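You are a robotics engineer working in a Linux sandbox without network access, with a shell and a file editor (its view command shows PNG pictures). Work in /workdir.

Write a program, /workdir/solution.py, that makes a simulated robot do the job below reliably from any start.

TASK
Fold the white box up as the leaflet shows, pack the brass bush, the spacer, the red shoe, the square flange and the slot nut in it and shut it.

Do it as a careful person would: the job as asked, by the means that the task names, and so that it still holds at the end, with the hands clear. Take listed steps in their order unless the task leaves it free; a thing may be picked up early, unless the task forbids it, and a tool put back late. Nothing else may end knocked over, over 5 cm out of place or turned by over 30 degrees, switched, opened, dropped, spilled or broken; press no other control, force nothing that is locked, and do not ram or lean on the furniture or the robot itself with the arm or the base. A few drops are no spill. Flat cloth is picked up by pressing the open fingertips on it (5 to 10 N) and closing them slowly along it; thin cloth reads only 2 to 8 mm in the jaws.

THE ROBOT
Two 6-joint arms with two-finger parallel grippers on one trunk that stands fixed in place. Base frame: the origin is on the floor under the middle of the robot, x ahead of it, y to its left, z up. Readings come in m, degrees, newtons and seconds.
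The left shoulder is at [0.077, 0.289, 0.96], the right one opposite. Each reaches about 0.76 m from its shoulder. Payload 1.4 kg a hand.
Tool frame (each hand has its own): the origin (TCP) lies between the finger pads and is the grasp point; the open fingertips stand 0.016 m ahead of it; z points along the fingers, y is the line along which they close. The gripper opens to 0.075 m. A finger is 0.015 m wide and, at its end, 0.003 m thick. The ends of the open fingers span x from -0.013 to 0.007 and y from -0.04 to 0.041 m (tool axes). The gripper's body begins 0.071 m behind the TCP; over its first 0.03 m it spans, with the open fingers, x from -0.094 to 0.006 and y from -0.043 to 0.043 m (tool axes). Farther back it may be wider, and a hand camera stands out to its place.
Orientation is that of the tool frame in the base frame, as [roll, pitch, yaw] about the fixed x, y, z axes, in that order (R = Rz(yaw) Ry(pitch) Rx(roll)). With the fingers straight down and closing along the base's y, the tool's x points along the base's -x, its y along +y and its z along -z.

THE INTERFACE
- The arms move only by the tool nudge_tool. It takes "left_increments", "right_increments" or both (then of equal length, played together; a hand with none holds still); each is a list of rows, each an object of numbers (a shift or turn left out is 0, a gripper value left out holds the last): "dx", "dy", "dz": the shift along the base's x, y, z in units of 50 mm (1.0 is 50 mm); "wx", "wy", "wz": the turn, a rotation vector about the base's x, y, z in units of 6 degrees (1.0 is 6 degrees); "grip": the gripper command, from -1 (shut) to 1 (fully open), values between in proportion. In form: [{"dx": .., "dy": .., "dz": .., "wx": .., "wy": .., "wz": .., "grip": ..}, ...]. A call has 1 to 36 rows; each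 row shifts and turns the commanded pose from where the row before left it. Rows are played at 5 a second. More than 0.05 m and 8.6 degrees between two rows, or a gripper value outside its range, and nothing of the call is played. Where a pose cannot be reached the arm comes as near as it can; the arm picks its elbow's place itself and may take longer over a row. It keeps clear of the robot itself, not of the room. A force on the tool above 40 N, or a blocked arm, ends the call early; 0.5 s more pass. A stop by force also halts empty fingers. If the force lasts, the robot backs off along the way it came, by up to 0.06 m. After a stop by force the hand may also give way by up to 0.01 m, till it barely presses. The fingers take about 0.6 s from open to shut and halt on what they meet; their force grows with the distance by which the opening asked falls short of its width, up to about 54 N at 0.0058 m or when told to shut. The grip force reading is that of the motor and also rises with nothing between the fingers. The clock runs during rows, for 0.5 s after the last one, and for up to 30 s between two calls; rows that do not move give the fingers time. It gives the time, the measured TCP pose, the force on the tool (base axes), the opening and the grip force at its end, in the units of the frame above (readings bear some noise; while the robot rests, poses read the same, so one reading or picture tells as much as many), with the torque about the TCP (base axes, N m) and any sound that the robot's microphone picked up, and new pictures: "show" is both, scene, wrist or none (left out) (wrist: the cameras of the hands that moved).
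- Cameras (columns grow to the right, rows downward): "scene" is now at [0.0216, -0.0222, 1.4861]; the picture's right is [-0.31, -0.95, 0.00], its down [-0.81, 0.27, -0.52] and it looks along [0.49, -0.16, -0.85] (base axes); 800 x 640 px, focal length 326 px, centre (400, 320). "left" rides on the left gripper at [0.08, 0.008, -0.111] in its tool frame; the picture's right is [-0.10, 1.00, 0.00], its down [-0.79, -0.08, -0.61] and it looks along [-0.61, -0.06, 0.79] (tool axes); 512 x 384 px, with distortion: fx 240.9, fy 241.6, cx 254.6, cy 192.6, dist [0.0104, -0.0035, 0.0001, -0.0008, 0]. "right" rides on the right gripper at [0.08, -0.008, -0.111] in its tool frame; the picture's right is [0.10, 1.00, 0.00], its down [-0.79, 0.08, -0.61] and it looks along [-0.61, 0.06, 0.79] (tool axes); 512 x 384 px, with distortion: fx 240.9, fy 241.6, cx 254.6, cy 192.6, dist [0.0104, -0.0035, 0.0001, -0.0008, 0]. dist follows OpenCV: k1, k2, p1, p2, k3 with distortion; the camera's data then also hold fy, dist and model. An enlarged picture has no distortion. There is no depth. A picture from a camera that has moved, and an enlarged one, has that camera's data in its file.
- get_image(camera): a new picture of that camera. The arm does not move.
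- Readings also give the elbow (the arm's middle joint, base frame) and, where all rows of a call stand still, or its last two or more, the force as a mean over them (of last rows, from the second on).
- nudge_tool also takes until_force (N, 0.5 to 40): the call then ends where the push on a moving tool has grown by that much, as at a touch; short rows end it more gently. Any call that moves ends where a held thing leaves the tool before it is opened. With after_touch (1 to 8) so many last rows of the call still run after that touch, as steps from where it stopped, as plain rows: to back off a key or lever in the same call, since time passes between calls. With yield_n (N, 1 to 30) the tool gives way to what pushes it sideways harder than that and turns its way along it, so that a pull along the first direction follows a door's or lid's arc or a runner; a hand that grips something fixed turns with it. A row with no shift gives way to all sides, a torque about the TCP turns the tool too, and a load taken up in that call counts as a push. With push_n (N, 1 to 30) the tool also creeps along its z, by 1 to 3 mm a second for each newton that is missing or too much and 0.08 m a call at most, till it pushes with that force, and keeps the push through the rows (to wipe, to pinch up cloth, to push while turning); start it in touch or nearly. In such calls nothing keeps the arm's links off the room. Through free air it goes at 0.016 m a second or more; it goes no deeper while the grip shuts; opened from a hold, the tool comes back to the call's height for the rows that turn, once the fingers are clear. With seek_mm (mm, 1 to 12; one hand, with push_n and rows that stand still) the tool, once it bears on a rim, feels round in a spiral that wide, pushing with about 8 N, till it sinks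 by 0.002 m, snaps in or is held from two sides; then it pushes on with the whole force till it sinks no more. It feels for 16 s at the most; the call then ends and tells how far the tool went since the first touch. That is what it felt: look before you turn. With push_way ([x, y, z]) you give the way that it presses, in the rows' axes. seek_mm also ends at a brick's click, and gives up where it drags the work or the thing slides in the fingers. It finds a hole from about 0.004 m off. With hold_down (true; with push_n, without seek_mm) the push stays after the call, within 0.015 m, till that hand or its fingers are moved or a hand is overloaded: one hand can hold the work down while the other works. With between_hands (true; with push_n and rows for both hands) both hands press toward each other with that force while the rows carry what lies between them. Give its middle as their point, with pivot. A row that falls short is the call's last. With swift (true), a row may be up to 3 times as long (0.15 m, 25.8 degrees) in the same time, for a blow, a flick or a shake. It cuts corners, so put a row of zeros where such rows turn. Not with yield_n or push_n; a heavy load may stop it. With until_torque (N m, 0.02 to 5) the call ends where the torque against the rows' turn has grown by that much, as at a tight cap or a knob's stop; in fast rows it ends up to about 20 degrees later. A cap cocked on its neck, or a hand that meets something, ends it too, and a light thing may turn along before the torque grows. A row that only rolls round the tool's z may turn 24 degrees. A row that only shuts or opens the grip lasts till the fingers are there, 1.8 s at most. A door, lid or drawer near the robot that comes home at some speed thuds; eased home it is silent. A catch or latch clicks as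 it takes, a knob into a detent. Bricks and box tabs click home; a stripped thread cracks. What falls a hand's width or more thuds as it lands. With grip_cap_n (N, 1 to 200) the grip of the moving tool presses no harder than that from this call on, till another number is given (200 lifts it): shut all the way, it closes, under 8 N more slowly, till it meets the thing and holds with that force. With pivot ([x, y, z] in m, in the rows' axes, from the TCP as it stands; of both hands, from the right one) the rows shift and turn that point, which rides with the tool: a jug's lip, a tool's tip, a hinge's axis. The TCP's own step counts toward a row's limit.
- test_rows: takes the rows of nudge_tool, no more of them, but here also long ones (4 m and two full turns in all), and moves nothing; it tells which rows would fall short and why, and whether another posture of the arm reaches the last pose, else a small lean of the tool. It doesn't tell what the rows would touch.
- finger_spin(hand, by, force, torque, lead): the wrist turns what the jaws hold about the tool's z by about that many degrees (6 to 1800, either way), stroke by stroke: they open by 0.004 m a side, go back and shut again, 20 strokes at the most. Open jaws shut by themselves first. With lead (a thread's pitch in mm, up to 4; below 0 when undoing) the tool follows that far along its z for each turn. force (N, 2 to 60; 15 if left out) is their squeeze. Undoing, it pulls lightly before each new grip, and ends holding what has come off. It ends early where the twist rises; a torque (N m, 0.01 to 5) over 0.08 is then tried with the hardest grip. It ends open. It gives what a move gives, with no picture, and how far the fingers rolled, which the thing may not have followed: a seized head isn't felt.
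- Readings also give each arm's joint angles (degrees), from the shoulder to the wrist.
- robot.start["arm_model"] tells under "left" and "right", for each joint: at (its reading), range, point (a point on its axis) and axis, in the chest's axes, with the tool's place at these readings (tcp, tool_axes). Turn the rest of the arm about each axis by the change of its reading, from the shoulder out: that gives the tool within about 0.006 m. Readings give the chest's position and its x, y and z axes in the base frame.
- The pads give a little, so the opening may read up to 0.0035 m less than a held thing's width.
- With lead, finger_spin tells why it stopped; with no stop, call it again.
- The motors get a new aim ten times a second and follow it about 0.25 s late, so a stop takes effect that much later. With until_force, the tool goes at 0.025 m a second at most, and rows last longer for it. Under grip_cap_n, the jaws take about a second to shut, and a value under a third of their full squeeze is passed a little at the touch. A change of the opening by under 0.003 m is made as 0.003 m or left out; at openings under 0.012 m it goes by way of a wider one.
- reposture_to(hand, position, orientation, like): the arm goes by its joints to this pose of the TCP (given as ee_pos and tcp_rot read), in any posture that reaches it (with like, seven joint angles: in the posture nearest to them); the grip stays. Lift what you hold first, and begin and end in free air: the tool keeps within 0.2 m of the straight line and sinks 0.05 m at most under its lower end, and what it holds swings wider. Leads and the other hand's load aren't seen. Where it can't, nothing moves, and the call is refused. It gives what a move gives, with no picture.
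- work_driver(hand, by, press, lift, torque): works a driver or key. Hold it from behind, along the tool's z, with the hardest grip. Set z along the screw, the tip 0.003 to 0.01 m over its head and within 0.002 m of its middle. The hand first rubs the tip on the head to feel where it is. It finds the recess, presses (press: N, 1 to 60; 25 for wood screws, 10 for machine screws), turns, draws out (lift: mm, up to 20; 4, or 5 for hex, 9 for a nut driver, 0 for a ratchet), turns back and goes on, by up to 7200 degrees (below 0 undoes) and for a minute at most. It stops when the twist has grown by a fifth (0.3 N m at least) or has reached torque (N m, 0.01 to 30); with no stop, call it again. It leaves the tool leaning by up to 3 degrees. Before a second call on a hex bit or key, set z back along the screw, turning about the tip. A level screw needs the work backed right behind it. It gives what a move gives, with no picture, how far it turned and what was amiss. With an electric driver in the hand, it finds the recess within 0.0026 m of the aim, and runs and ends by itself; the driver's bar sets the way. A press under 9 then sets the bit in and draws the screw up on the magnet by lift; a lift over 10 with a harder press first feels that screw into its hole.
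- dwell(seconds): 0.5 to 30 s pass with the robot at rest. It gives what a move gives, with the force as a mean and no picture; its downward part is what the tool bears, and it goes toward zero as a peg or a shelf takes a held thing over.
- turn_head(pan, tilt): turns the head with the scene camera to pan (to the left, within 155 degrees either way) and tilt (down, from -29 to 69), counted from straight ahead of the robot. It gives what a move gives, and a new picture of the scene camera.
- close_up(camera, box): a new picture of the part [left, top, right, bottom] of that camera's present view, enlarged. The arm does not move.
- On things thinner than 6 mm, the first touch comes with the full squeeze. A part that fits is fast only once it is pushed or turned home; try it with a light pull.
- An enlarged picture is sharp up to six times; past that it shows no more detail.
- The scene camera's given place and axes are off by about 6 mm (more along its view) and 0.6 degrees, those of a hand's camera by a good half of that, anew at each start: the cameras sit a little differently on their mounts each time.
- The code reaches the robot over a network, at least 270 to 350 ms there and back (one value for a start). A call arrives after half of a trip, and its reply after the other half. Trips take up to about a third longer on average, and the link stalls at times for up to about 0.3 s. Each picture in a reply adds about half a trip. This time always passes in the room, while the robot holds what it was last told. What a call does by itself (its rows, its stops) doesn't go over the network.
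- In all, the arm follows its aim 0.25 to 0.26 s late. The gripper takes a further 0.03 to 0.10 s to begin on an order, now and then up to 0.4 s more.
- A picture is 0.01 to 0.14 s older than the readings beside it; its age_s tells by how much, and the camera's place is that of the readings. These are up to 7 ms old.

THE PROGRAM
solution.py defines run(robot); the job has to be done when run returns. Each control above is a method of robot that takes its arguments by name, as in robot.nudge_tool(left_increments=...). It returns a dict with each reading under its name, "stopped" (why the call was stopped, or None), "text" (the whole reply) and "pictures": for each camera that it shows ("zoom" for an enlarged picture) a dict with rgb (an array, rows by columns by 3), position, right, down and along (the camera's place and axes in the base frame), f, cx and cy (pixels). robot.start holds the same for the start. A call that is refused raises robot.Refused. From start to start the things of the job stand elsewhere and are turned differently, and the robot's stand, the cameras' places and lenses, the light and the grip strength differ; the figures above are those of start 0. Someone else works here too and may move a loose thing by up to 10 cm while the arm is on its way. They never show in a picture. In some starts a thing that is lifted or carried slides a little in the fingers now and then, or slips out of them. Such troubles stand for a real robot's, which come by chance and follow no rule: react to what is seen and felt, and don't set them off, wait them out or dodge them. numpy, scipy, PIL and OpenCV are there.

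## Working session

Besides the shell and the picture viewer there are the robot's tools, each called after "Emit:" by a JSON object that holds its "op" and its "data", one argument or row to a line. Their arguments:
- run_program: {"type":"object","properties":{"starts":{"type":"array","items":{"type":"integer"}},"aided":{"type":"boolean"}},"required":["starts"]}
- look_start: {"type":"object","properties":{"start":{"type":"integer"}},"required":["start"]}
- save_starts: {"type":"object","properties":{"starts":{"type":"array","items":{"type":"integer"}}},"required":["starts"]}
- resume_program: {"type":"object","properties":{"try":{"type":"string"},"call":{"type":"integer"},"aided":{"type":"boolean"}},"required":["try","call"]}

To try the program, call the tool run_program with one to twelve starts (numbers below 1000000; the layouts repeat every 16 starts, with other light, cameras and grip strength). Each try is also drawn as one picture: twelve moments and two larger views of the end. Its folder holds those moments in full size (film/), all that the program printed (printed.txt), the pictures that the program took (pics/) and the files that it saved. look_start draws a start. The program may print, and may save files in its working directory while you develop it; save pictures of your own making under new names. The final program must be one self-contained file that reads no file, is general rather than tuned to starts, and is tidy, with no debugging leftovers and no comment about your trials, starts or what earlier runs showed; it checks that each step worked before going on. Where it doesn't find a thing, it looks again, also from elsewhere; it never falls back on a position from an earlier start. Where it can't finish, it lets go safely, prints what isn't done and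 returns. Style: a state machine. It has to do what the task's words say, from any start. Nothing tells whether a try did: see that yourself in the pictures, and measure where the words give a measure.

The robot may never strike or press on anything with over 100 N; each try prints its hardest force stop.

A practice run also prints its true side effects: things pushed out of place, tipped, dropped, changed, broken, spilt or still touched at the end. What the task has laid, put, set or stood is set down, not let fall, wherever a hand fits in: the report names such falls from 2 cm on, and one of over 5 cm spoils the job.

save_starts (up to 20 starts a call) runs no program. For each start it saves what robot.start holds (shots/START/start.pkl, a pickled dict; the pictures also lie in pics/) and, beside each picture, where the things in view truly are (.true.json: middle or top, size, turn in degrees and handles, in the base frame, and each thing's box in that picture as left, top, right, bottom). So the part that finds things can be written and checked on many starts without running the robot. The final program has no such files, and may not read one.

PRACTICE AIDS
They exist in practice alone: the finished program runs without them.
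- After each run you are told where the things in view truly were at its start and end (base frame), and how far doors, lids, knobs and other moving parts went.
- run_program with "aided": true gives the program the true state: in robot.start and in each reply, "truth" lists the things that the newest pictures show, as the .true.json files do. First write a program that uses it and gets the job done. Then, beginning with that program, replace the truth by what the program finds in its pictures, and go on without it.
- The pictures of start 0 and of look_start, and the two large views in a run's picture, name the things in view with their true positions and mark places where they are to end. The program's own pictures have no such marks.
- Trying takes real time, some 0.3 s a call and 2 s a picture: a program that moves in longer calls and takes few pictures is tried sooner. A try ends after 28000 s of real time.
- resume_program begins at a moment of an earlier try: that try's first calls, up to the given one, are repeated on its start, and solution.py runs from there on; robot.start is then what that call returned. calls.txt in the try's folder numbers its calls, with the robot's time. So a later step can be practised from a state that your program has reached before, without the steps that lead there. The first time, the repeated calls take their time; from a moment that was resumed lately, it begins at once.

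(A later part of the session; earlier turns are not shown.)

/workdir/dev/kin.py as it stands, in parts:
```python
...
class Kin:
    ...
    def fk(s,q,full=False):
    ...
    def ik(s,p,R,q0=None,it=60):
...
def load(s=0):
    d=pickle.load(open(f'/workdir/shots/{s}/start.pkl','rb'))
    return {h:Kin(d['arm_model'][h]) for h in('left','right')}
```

View /workdir/tmp/l.png

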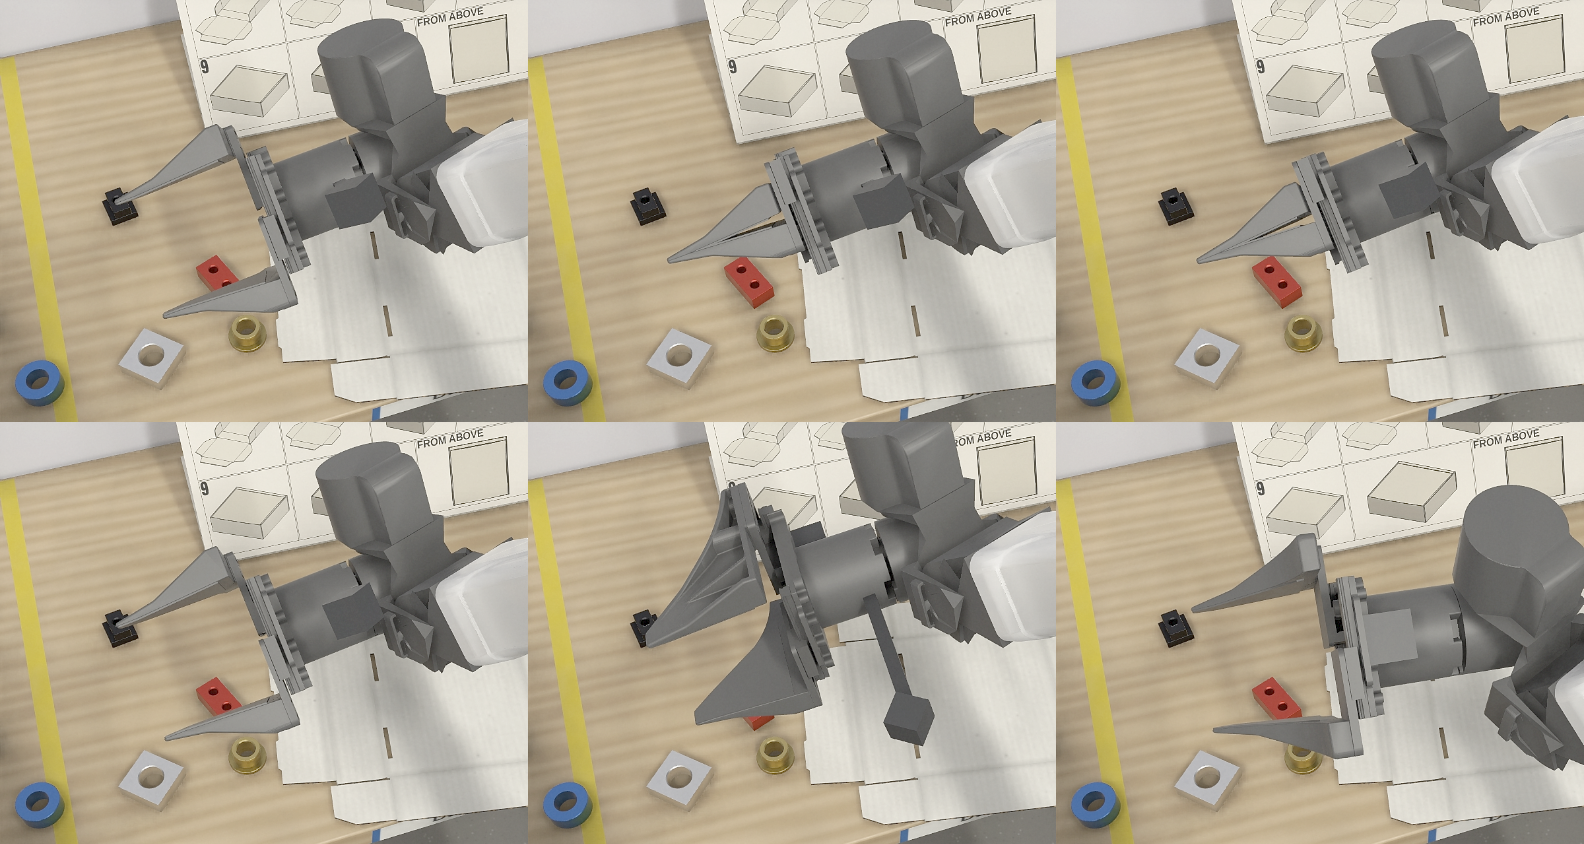

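```bash
cd /workdir; cat > tmp/geo.py <<'E'
import json,numpy as np,collections,cv2
D=collections.defaultdict(list)
for s in range(16):
    T={}
    for c in ['scene','left','right']:
        for t in json.load(open(f'shots/{s}/pics/000_{c}.true.json'))['things']: T[t['name']]=t
    c=np.array(T['white box']['centre']); 
    a=np.radians(T['white box']['yaw']-180)
    if 'white box front wall' in T and 'white box back wall' in T:
        d=np.array(T['white box front wall']['centre'])-T['white box back wall']['centre']; a=np.arctan2(-d[0],d[1])
    R=np.array([[np.cos(a),-np.sin(a),0],[np.sin(a),np.cos(a),0],[0,0,1]])
    for n,t in T.items():
        if n.startswith('white box') and 'pivot' in t:
            D[n].append(np.r_[(t['pivot']-c)@R*1000,(t['centre']-c)@R*1000,np.array(t['axis'])@R,(t.get('handles',[t['centre']])[0]-c)@R*1000])
np.set_printoptions(precision=1,suppress=True,linewidth=200)
for n in D: print(n,len(D[n]),np.mean(D[n],0))
cam=json.load(open('runs/004_start0/pics/007_zoom.json')); im=cv2.imread('runs/004_start0/pics/007_zoom.png')
a=np.radians(-11); c=np.array([0.467,-0.279,0.743])
R=np.array([[np.cos(a),-np.sin(a),0],[np.sin(a),np.cos(a),0],[0,0,1]])
Y,X=np.meshgrid(np.arange(220,-360,-0.4)/1000,np.arange(170,-170,-0.4)/1000)
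P=np.stack([X,Y,0*X],-1)@R.T+c-cam['position']
z=P@cam['along']; u=cam['cx']+cam['f']*(P@cam['right'])/z; v=cam['cy']+cam['f']*(P@cam['down'])/z
o=cv2.remap(im,u.astype('f4'),v.astype('f4'),cv2.INTER_CUBIC)
for y in range(200,-360,-20):
    cv2.putText(o,str(y),(int((220-y)/.4)-12,12),0,.35,(0,0,255)); cv2.line(o,(int((220-y)/.4),15),(int((220-y)/.4),25),(0,0,255))
for x in range(160,-170,-20):
    cv2.putText(o,str(x),(0,int((170-x)/.4)),0,.35,(0,0,255)); cv2.line(o,(25,int((170-x)/.4)),(35,int((170-x)/.4)),(0,0,255))
cv2.imwrite('tmp/l.png',o)
E
python3 tmp/geo.py
```

```text
white box right side 15 [ -86.6    0.     0.  -111.3    0.2    0.     0.     1.     0.  -111.3    0.2    0. ]
white box right front ear 16 [-111.7   78.4    0.  -110.8  107.6    0.     1.    -0.     0.  -106.4  130.3    0. ]
white box right back ear 12 [-112.1  -78.2   -0.1 -111.2 -105.6   -0.1   -1.     0.     0.  -107.  -126.7   -0.1]
white box front wall 15 [  0.2  81.5   0.    0.1 106.1  -0.1   1.   -0.    0.    0.1 106.1  -0.1]
white box wall top 12 [  0.3 130.5   0.    0.2 134.    0.    1.   -0.    0.    0.2 134.    0. ]
white box back wall 10 [  -0.5  -81.8    0.    -0.1 -106.6    0.    -1.     0.     0.    -0.1 -106.6    0. ]
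white box inner wall 10 [  0.3 137.1   0.    0.4 161.6   0.    1.   -0.    0.    0.3 177.6   0. ]
white box left side 2 [ 86.6  -0.3   0.  111.2  -0.4   0.   -0.   -1.    0.  111.2  -0.4   0. ]
white box right lid wing 3 [ -82.6 -207.4    0.  -101.4 -210.3    0.     0.     1.     0.  -115.7 -221.1    0. ]
white box left front ear 2 [111.7  77.2   0.  111.4 106.4   0.    1.   -0.    0.  101.8 129.2   0. ]
white box lid 1 [  -0.  -130.7    0.    -0.2 -207.6    0.    -1.     0.     0.    -0.2 -207.6    0. ]
```

View /workdir/tmp/l.png

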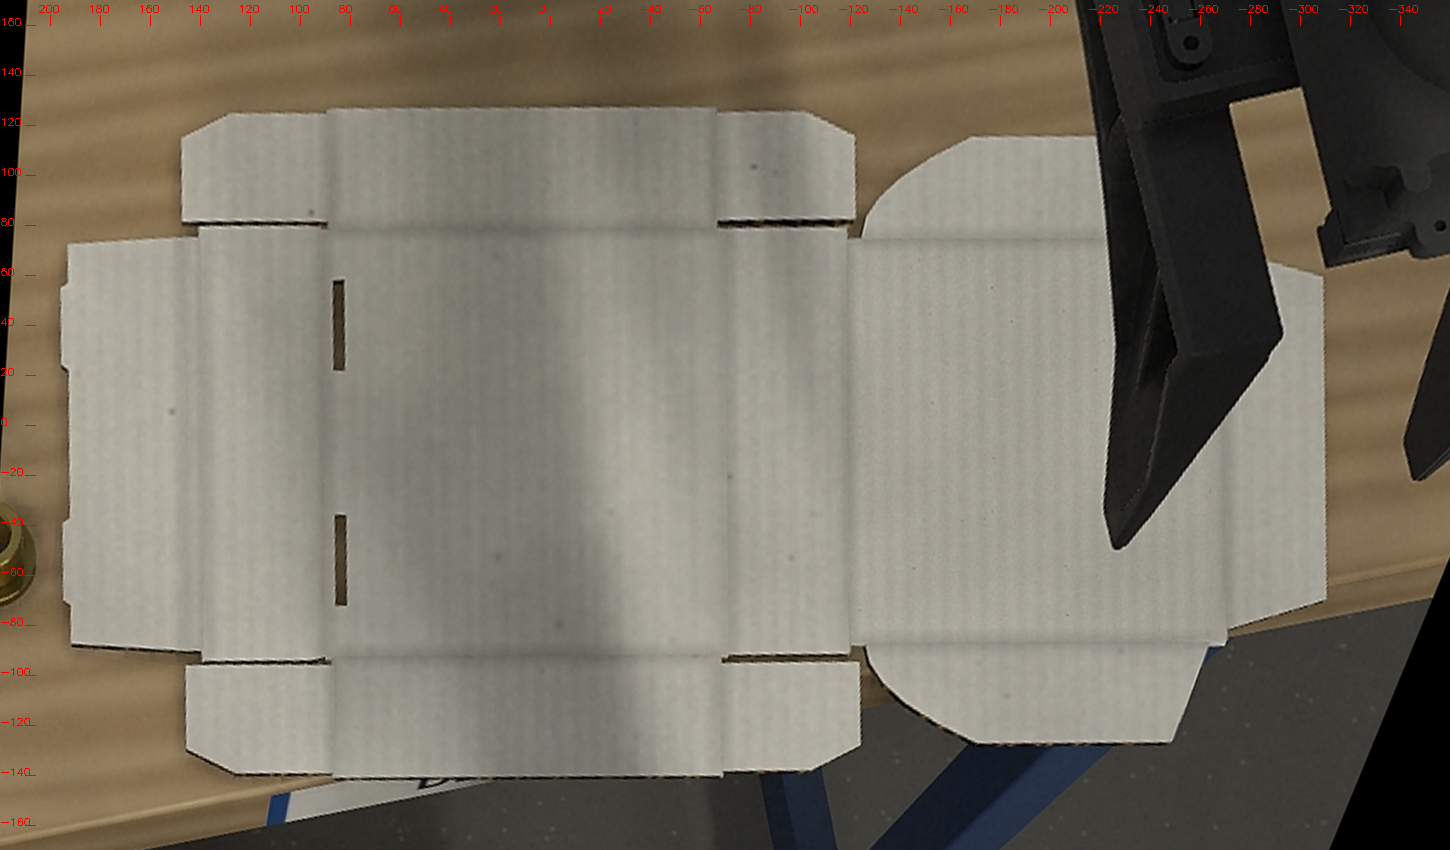

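```bash
cd /workdir; cat > dev/core.py <<'E'
import numpy as np, pickle, os, cv2
from scipy.spatial.transform import Rotation as Rot
from kin import Kin
np.set_printoptions(precision=3,suppress=True,linewidth=200)
HANDS=('left','right')
def rv(v): return Rot.from_rotvec(v).as_matrix()
def rz(a): return rv([0,0,np.radians(a)])
def ry(a): return rv([0,np.radians(a),0])
def rx(a): return rv([np.radians(a),0,0])
def logR(R): return Rot.from_matrix(R).as_rotvec()
def unit(v): v=np.array(v,float); return v/np.linalg.norm(v)
DOWN=np.diag([-1.,1,-1])
def frame(z,x):
    z=unit(z); x=unit(np.array(x,float)-z*np.dot(x,z)); return np.c_[x,np.cross(z,x),z]
def proj(c,P):
    d=np.asarray(P)-c['position']; z=d@c['along']
    return np.stack([c['cx']+c['f']*(d@c['right'])/z, c['cy']+c.get('fy',c['f'])*(d@c['down'])/z],-1)
class Rig:
    def __init__(s,robot,resume=None):
        s.robot=robot; s.r=robot.start; s.n=0; s.hist={}; s.shots=[]
        if resume:
            H=pickle.load(open(f'/workdir/runs/{resume[0]}/hist.pkl','rb')); s.hist={k:v for k,v in H.items() if k<=resume[1]}
            s.__dict__.update(pickle.loads(H[resume[1]])); s.n=resume[1]
        else:
            s.kin={h:Kin(s.r['arm_model'][h]) for h in HANDS}
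            s.cmd={h:s.read(h) for h in HANDS}; s.cam=dict(s.r['pictures']['scene'],rgb=None); s.mem={}
        s.T={}; s.upd()
    def upd(s):
        t=s.r.get('truth') or []
        s.T={x['name'].replace('white box ',''):x for x in t}
    def save(s):
        s.hist[s.n]=pickle.dumps({k:getattr(s,k) for k in('kin','cmd','cam','mem')})
    def finish(s):
        s.save(); pickle.dump(s.hist,open('hist.pkl','wb')); pickle.dump(s.shots,open('shots.pkl','wb'))
    def call(s,name,**k):
        s.save()
        r=getattr(s.robot,name)(**k); s.n+=1
        if 'left_ee_pos' in r: s.r=r
        if r.get('truth'): s.T={x['name'].replace('white box ',''):x for x in r['truth']}
        for c,p in (r.get('pictures') or {}).items():
            s.shots.append(dict(n=s.n,name=k.get('camera',c),pic=p,r={a:b for a,b in s.r.items() if a not in('pictures','text','truth')},T=s.T))
        return r
    def read(s,h): return np.array(s.r[h+'_ee_pos']),Rot.from_euler('xyz',s.r[h+'_tcp_rot'],degrees=True).as_matrix()
    def q(s,h): return np.array(s.r[h+'_joint angles'])[[0,1,3,4,5,6]]
    def force(s,h): return np.array(s.r[h+'_ft_force'])
    def move(s,left=None,right=None,step=0.04,turn=8,hold=0,**k):
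        "paths: lists of (p,R,grip) with None for no change; equal length if both"
        paths={h:p if isinstance(p,list) else [p] for h,p in(('left',left),('right',right)) if p is not None}
        rows={h:[] for h in paths}; poses={h:[] for h in paths}; cur={h:s.cmd[h] for h in paths}
        for i in range(len(next(iter(paths.values())))):
            seg={}; n=1
            for h in paths:
                p,R,g=(tuple(paths[h][i])+(None,None))[:3]
                p=cur[h][0] if p is None else np.array(p,float); R=cur[h][1] if R is None else R
                d=p-cur[h][0]; w=logR(R@cur[h][1].T); seg[h]=(d,w,g)
                n=max(n,int(np.ceil(np.linalg.norm(d)/step)),int(np.ceil(np.degrees(np.linalg.norm(w))/turn)))
            for h,(d,w,g) in seg.items():
                for j in range(n):
                    row=dict(zip(['dx','dy','dz','wx','wy','wz'],map(float,np.r_[d/n/0.05,np.degrees(w)/n/6])))
                    if g is not None: row['grip']=float(g)
                    cur[h]=(cur[h][0]+d/n,rv(w/n)@cur[h][1]); rows[h].append(row); poses[h].append(cur[h])
        for h in paths:
            rows[h]+=[{}]*hold; poses[h]+=[cur[h]]*hold
        N=len(rows[h])
        for a in range(0,N,36):
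            r=s.call('nudge_tool',**{h+'_increments':rows[h][a:a+36] for h in paths},**k)
            odd=[f'{x}: {r[x]}' for x in r if 'reach' in x or 'short' in x]
            if r['stopped'] or odd:
                print('   STOP',s.n,r['stopped'],odd)
                for h in paths: s.cmd[h]=s.read(h)
                return False
            for h in paths: s.cmd[h]=poses[h][min(a+36,N)-1]
        if 'push_n' in k:
            for h in paths: s.cmd[h]=s.read(h)
        return True
    def joints(s,h,q):
        p,R=s.kin[h].fk(q)
        s.call('reposture_to',hand=h,position=list(map(float,p)),orientation=list(map(float,Rot.from_matrix(R).as_euler('xyz',degrees=True))),like=list(map(float,np.insert(q,2,0))))
        s.cmd[h]=(p,R)
    def zoom(s,P,half=0.15):
        u,v=proj(s.cam,P); w=max(67,s.cam['f']*half/np.linalg.norm(P-s.cam['position']))
        return s.call('close_up',camera='scene',box=[float(u-w),float(v-.8*w),float(u+w),float(v+.8*w)])['pictures']['zoom']
    def head(s,P):
        d=np.array(P)-s.cam['position']
        r=s.call('turn_head',pan=float(np.degrees(np.arctan2(d[1],d[0]))),tilt=float(min(69,np.degrees(np.arctan2(-d[2],np.hypot(*d[:2]))))))
        s.cam=dict(r['pictures']['scene'],rgb=None); return r['pictures']['scene']
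    def pr(s,tag,h):
        p,R=s.read(h)
        print(f'{s.n} {tag} {h[0]} p',p*1000,'lag',((p-s.cmd[h][0])*1000).round(1),np.degrees(logR(R@s.cmd[h][1].T)).round(1),'F',s.force(h),'q',s.q(h).round(),'gap',s.r[h+'_finger_gap'])
    def angles(s): return {n:t['now'] for n,t in s.T.items() if 'now' in t and abs(t['now'])>0.4}
E
cat > solution.py <<'E'
import sys; sys.path.insert(0,'/workdir/dev')
from core import *
def run(robot):
    g=Rig(robot)
    try: go(g)
    finally: g.finish()
def go(g):
    B=np.array(g.T['white box']['centre'])
    g.joints('left',[-45,0,95,75,90,0]); g.joints('right',[-55,0,95,75,90,0])
    g.pr('park','left'); g.pr('park','right')
    g.head(B); g.zoom(B+[0,-0.06,0],0.32)
    rng=np.random.default_rng(0)
    for h,sg in(('right',-1),('left',1)):
        k=0
        while k<12:
            z=unit([rng.uniform(-.3,.7),-sg*rng.uniform(-.2,.8),-1]); a=rng.uniform(-180,180)
            R=frame(z,[np.cos(np.radians(a)),np.sin(np.radians(a)),0])
            look=R@[-.5,0,.86]
            if look[2]>-0.6: continue
            p=B+rng.uniform(-.04,.04,3)*[1,1,0]-look*rng.uniform(.1,.2)
            q,e=g.kin[h].ik(p,R,[20,20,90,50,90,0])
            if e>1e-3 or p[2]<0.81 or abs(q[5])>110 or q[3]>84 or (p+R@[.1,0,-.11])[2]<0.82 or (p+R@[-.1,0,-.07])[2]<0.82 or (p+R@[-.04,0,-.2])[0]>0.52: continue
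            try: g.joints(h,q)
            except g.robot.Refused as x: print(x); continue
            k+=1; g.pr('v',h)
            g.call('get_image',camera=h); g.zoom(g.read(h)[0],0.22)
        g.joints(h,[-50,0,95,75,90,0])
    for q6 in(45,):
        g.joints('right',[19.3,11,122.8,-20.7,22.3,q6]); g.pr('side','right')
        p,R=g.read('right'); g.zoom(p+R@[-.02,0,-.05],0.1)
    v=unit(p-g.cam['position']); R=frame(R[:,2]-v*(v@R[:,2]),np.cross(v,R[:,2])*np.sign(np.cross(v,R[:,2])@R[:,0]))
    g.move(right=(p,R,-1),hold=3); g.pr('side','right'); g.zoom(p+R@[-.02,0,-.05],0.1); g.zoom(p+R@[-.03,0,-.12],0.2)
    g.call('get_image',camera='right')
E
```

```text
(no output)
```

Emit:
{"op": "run_program", "data": {
  "starts": [7],
  "aided": true
}}

```text
start 7: the program ran to its end; ended at 78 s after 85 calls; force stops 0; side effects: none; picture: runs/006_start7/film.png
truly, at the start (base frame, m): white box middle [0.342, -0.155, 0.741], turned -166.0 degrees; brass bush middle [0.438, 0.231, 0.75], turned -85.0 degrees; white box inside top [0.343, -0.157, 0.743], turned -166.0 degrees; spacer middle [0.276, 0.083, 0.748], turned -139.0 degrees; red shoe middle [0.55, 0.161, 0.749], turned -103.0 degrees; square flange middle [0.328, 0.235, 0.748], turned -97.0 degrees; slot nut middle [0.357, 0.159, 0.75], turned -176.0 degrees; white box right front ear middle [0.209, -0.077, 0.741], turned to -0.0 degrees (shut 90.0, open 0.0); white box front wall middle [0.317, -0.052, 0.741], turned to -0.0 degrees (shut 90.0, open 0.0); white box wall top middle [0.311, -0.025, 0.741], turned to -0.0 degrees (shut 90.0, open 0.0); white box inner wall middle [0.304, 0.002, 0.741], turned to 0.0 degrees (shut 90.0, open 0.0); spring collet middle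 [0.409, 0.404, 0.762], turned 0.0 degrees; white box right side middle [0.234, -0.181, 0.741], turned to 0.0 degrees (shut 90.0, open 0.0); twist drill middle [0.509, 0.404, 0.802], turned 0.0 degrees; white box left front ear middle [0.425, -0.025, 0.741], turned to -0.0 degrees (shut 90.0, open 0.0); spring collet middle [0.409, 0.459, 0.762], turned 0.0 degrees
truly, at the end (base frame, m): white box middle [0.342, -0.155, 0.741], turned -166.0 degrees; brass bush middle [0.438, 0.231, 0.75], turned -85.0 degrees; white box inside top [0.343, -0.157, 0.743], turned -166.0 degrees; spacer middle [0.276, 0.083, 0.748], turned -139.0 degrees; red shoe middle [0.55, 0.161, 0.749], turned -103.0 degrees; square flange middle [0.328, 0.235, 0.748], turned -97.0 degrees; slot nut middle [0.357, 0.159, 0.75], turned -176.0 degrees; black collet nut middle [0.289, 0.459, 0.752], turned 0.0 degrees; black collet nut middle [0.289, 0.544, 0.752], turned 0.0 degrees; white box wall top middle [0.311, -0.025, 0.741], turned to -0.0 degrees (shut 90.0, open 0.0); white box inner wall middle [0.304, 0.002, 0.741], turned to 0.0 degrees (shut 90.0, open 0.0); white box front wall middle [0.317, -0.052, 0.741], turned to -0.0 degrees (shut 90.0, open 0.0); white box left front ear middle [0.425, -0.025, 0.741], turned to -0.0 degrees (shut 90.0, open 0.0); spring collet middle [0.409, 0.514, 0.762], turned 0.0 degrees; spring collet middle [0.409, 0.459, 0.762], turned 0.0 degrees; white box left side middle [0.45, -0.129, 0.741], turned to 0.0 degrees (shut 90.0, open 0.0)
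truly, parts that move: white box right front ear turns from 90 (shut) to 0 (open) degrees: -0 at the start, -0 to -0 on the way, -0 at the end; white box front wall turns from 90 (shut) to 0 (open) degrees: -0 at the start, -0 to -0 on the way, -0 at the end; white box wall top turns from 90 (shut) to 0 (open) degrees: -0 at the start, -0 to -0 on the way, -0 at the end; white box inner wall turns from 90 (shut) to 0 (open) degrees: 0 at the start, 0 to 0 on the way, 0 at the end; white box right side turns from 90 (shut) to 0 (open) degrees: 0 at the start, 0 to 0 on the way, 0 at the end; white box left front ear turns from 90 (shut) to 0 (open) degrees: -0 at the start, -0 to -0 on the way, -0 at the end; white box right lid wing turns from 90 (shut) to 0 (open) degrees: 0 at the start, 0 to 0 on the way, 0 at the end; white box back wall turns from 90 (shut) to 0 (open) degrees: -0 at the start, -0 to -0 on the way, -0 at the end
9.  58.  59. -34.] gap 0.075
26 v r p [ 265.4 -139.1  881.9] lag [0.1 0.4 0.1] [0.2 0.1 0.4] F [0.5 0.5 0.4] q [ 27.   6. 122.  53.  87.  67.] gap 0.075
29 v r p [ 256.7 -247.2  826. ] lag [-0.6 -0.8 -0.2] [-0.1  0.2 -0.1] F [0.6 0.3 0.6] q [ -9.   6. 143.  31.  58. -10.] gap 0.075
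32 v r p [ 312.9 -199.2  909.3] lag [-0.1  0.2 -1.3] [ 0.6  0.4 -0.1] F [ 0.5  0.1 -2.3] q [ 46. -12. 142.  34. 115. -91.] gap 0.075
35 v r p [306.1 -90.8 916.4] lag [ 0.3 -0.1 -0.4] [-0.2 -0.2  0.3] F [-2.  -1.2 -1. ] q [ 31.  11. 107.  59.  87.  80.] gap 0.075
38 v r p [294.1 -72.2 904.5] lag [-0.   0.7  0.2] [ 0.2 -0.   0.1] F [-1.  -1.1 -0.7] q [ 37.  15. 105.  60.  91.  80.] gap 0.075
42 v l p [410.6 -80.9 840.1] lag [0.3 0.4 1.7] [ 0.  -0.3  0.4] F [ 1.3 -0.2  0.2] q [  45.   34.  102.   14.   70. -109.] gap 0.075
45 v l p [305.3 -81.5 875.4] lag [ 1.  -0.2  0.6] [-0.1 -0.4 -0.3] F [-1.1  0.7  1.4] q [44. 42. 78. 49. 59. 35.] gap 0.075
48 v l p [461.8 -91.4 852.9] lag [-2.2 -0.2 -3.2] [ 0.2  0.5 -0. ] F [ 4.9 -3.9 -0.6] q [  43.   66.   33.   72.   71. -101.] gap 0.075
51 v l p [335.9 -75.2 877.6] lag [0.2 0.5 0.5] [ 0.3  0.5 -0.2] F [ 3.4 -5.3  0.5] q [ 62.  50.  58.  69. 100. -56.] gap 0.075
54 v l p [318.9 -99.5 934.8] lag [-0.2 -0.5 -1.5] [-0.2  0.4  0.3] F [ 1.5 -5.3 -0.1] q [ 71.  45.  61.  71. 116. -80.] gap 0.075
57 v l p [407.7   7.7 857.8] lag [ 0.1  0.9 -1.2] [0.4 0.2 0.3] F [ 2.3 -1.8 -0.6] q [  39.   22.  114.   17.   72. -102.] gap 0.075
60 v l p [ 257.5 -134.1  892.6] lag [-0.4 -0.5 -0.1] [-0.2 -0.  -0.1] F [ 1.5 -3.9  1.2] q [61. 46. 60. 65. 90. 59.] gap 0.075
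63 v l p [245.1 -77.3 840.7] lag [-1.4  0.4 -1.8] [0.2 0.2 0.1] F [ 0.8 -4.5 -0.3] q [ 73.  35.  93.  37. 113.  -6.] gap 0.075
66 v l p [304.6 -95.3 897.6] lag [ 0.4 -0.6  0.4] [-0.4 -0.5 -0.1] F [ 2.2 -1.5 -0.2] q [49. 51. 52. 74. 75. 48.] gap 0.075
69 v l p [378.1 -76.3 835.2] lag [-0.3  0.3 -1.9] [0.7 0.4 0.3] F [ 2.3 -2.1  0.1] q [  48.   34.   98.   26.   71. -105.] gap 0.075
72 v l p [370.  -39.5 889.6] lag [-0.5 -0.1 -2.8] [-0.  -0.  -0.3] F [-0.2  0.7 -1.6] q [ 52.  30.  90.  46.  88. -97.] gap 0.075
75 v l p [ 214.8 -110.5  849.9] lag [-0.   1.2 -1.9] [ 0.5 -0.1 -0.2] F [ 1.8 -1.9 -1. ] q [ 63.  22. 118.   8.  87.  66.] gap 0.075
79 side r p [ 361.2  -19.6 1022.4] lag [ 1.  -0.3  0.7] [-0.1 -0.2 -0.4] F [-1.9 -0.4  0.2] q [ 19.  11. 123. -21.  23.  45.] gap 0.075
81 side r p [ 361.9  -19.3 1023. ] lag [0.7 0.3 0.6] [-0.  -0.2 -0.3] F [-0.9  0.2  1.1] q [ 19.  16. 125. -44.  16.  46.] gap 0.0
```

```bash
cd /workdir; cat > dev/sheet.py <<'E'
#!/usr/bin/env python3
"usage: sheet.py run cols scale filter [from:to:step]  -> tmp/l.png"
import sys,glob,cv2,numpy as np,os
run=sorted(glob.glob(f'/workdir/runs/{sys.argv[1]}*'))[-1]; cols=int(sys.argv[2]); W=int(sys.argv[3])
F=[f for f in sorted(glob.glob(run+'/pics/*.png')) if any(k in os.path.basename(f) for k in sys.argv[4].split(',')) and not os.path.basename(f).startswith('000')]
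if len(sys.argv)>5:
    a=sys.argv[5]
    F=F[slice(*[int(x) if x else None for x in a.split(':')])] if ':' in a else [F[int(i)] for i in a.split(',')]
H=int(W*.8); I=[]
for f in F:
    im=cv2.resize(cv2.imread(f),(W,H),interpolation=cv2.INTER_AREA); im=(255*(im/255.)**0.8).astype('uint8')
    cv2.putText(im,os.path.basename(f)[:5],(3,14),0,.5,(0,255,255),1); I.append(im)
while len(I)%cols: I.append(I[0]*0)
cv2.imwrite('/workdir/tmp/l.png',np.vstack([np.hstack(I[i:i+cols]) for i in range(0,len(I),cols)]))
E
python3 dev/sheet.py 006 3 530 zoom,right,left 0,1,2,3,5,7,25,26,-3
```

```text
(no output)
```

View /workdir/tmp/l.png

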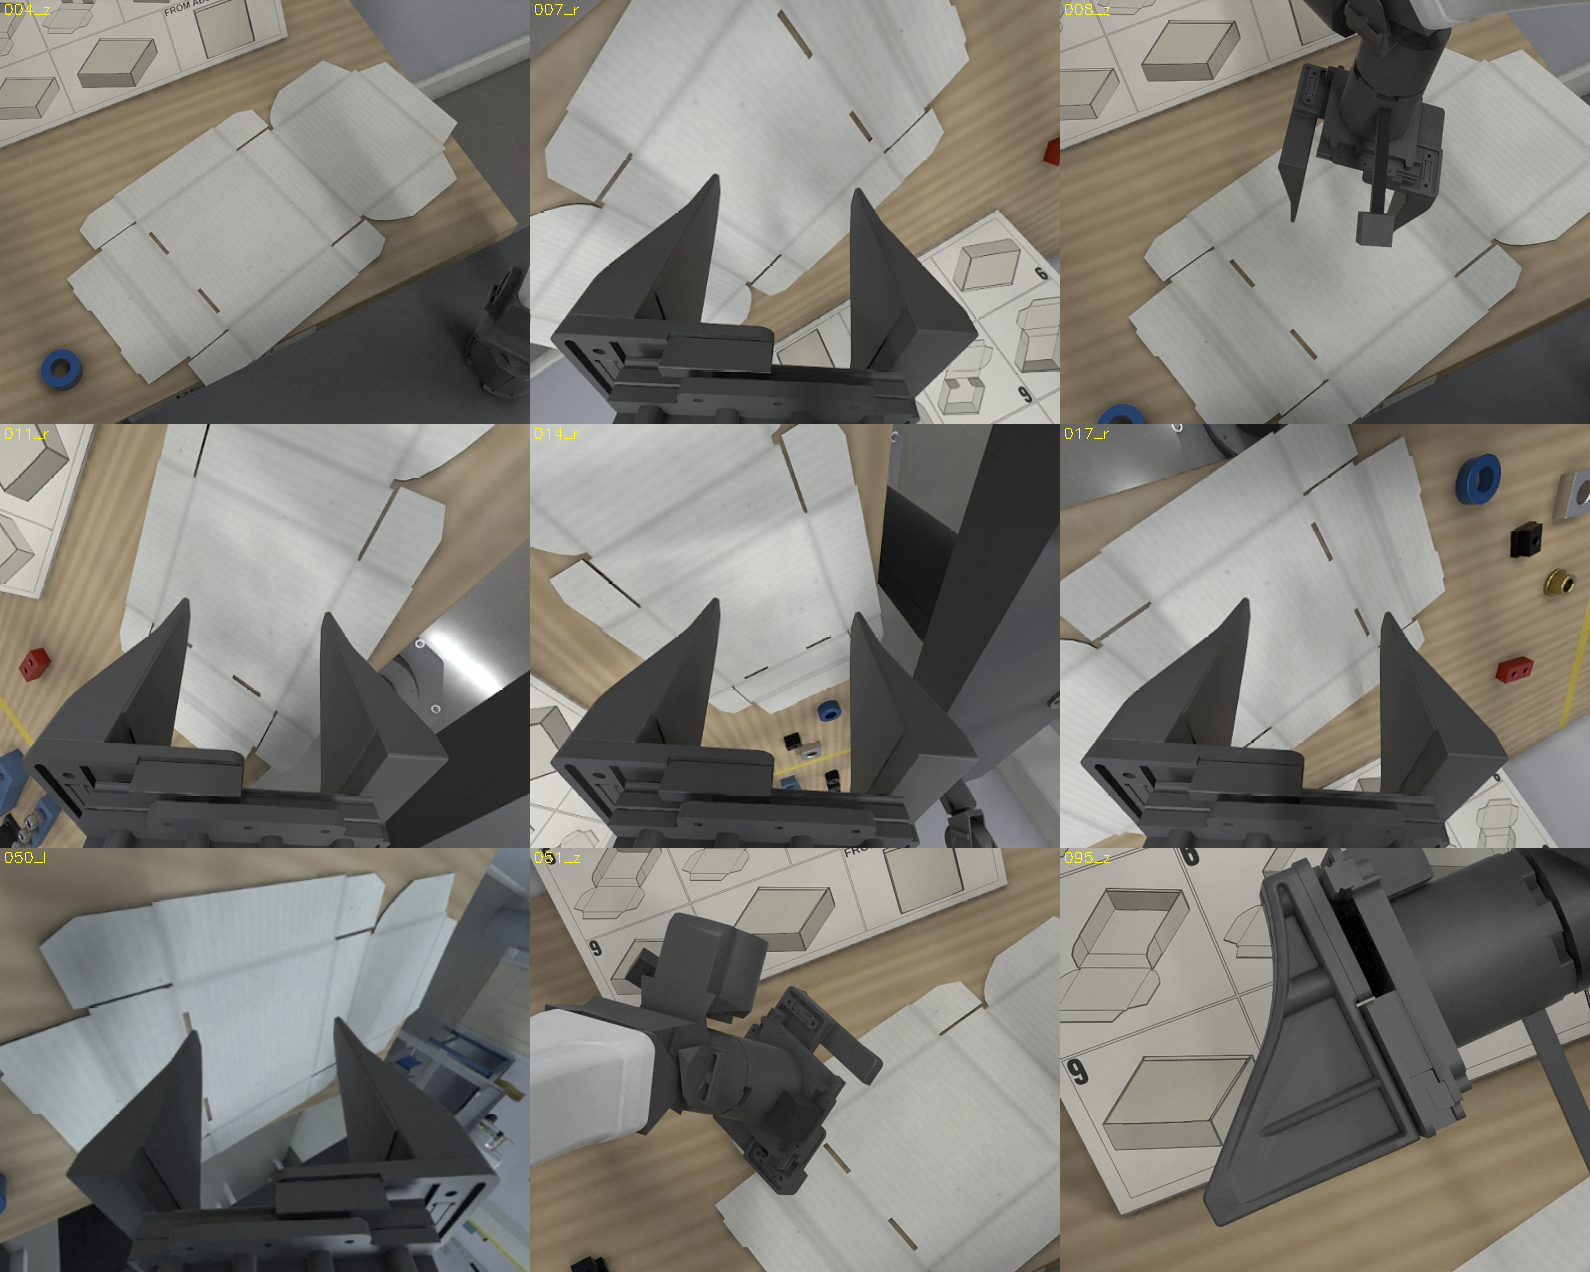

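```bash
cd /workdir; cat > tmp/fing.py <<'E'
import sys; sys.path.insert(0,'dev')
from core import *
S=pickle.load(open('runs/006_start7/shots.pkl','rb'))
out=[]
def rect(s,pl):
    p=np.array(s['r']['right_ee_pos']); R=Rot.from_euler('xyz',s['r']['right_tcp_rot'],degrees=True).as_matrix()
    print('view in tool',R.T@unit(p-s['pic']['position']))
    Z,X=np.meshgrid(np.arange(40,-260,-0.4)/1000,np.arange(-150,110,0.4)/1000)
    uv=proj(s['pic'],np.stack([X,0*X,Z],-1)@R.T+p).astype('f4')
    o=cv2.remap(s['pic']['rgb'][...,::-1].copy(),uv[...,0],uv[...,1],cv2.INTER_CUBIC); o=(255*(o/255.)**0.6).astype('uint8')
    for z in range(40,-260,-20):
        cv2.putText(o,str(z),(int((40-z)/.4)-12,12),0,.35,(0,0,255)); o[15::6,int((40-z)/.4)]=(0,0,255)
    for x in range(-140,110,20):
        cv2.putText(o,str(x),(0,int((x+150)/.4)),0,.35,(0,0,255)); o[int((x+150)/.4),25::6]=(0,0,255)
    return o
cv2.imwrite('tmp/l.png',np.hstack([rect(S[-3],0),rect(S[-2],0)]))
E
python3 tmp/fing.py
```

```text
view in tool [ 0.001 -1.     0.005]
view in tool [ 0.001 -1.     0.005]
```

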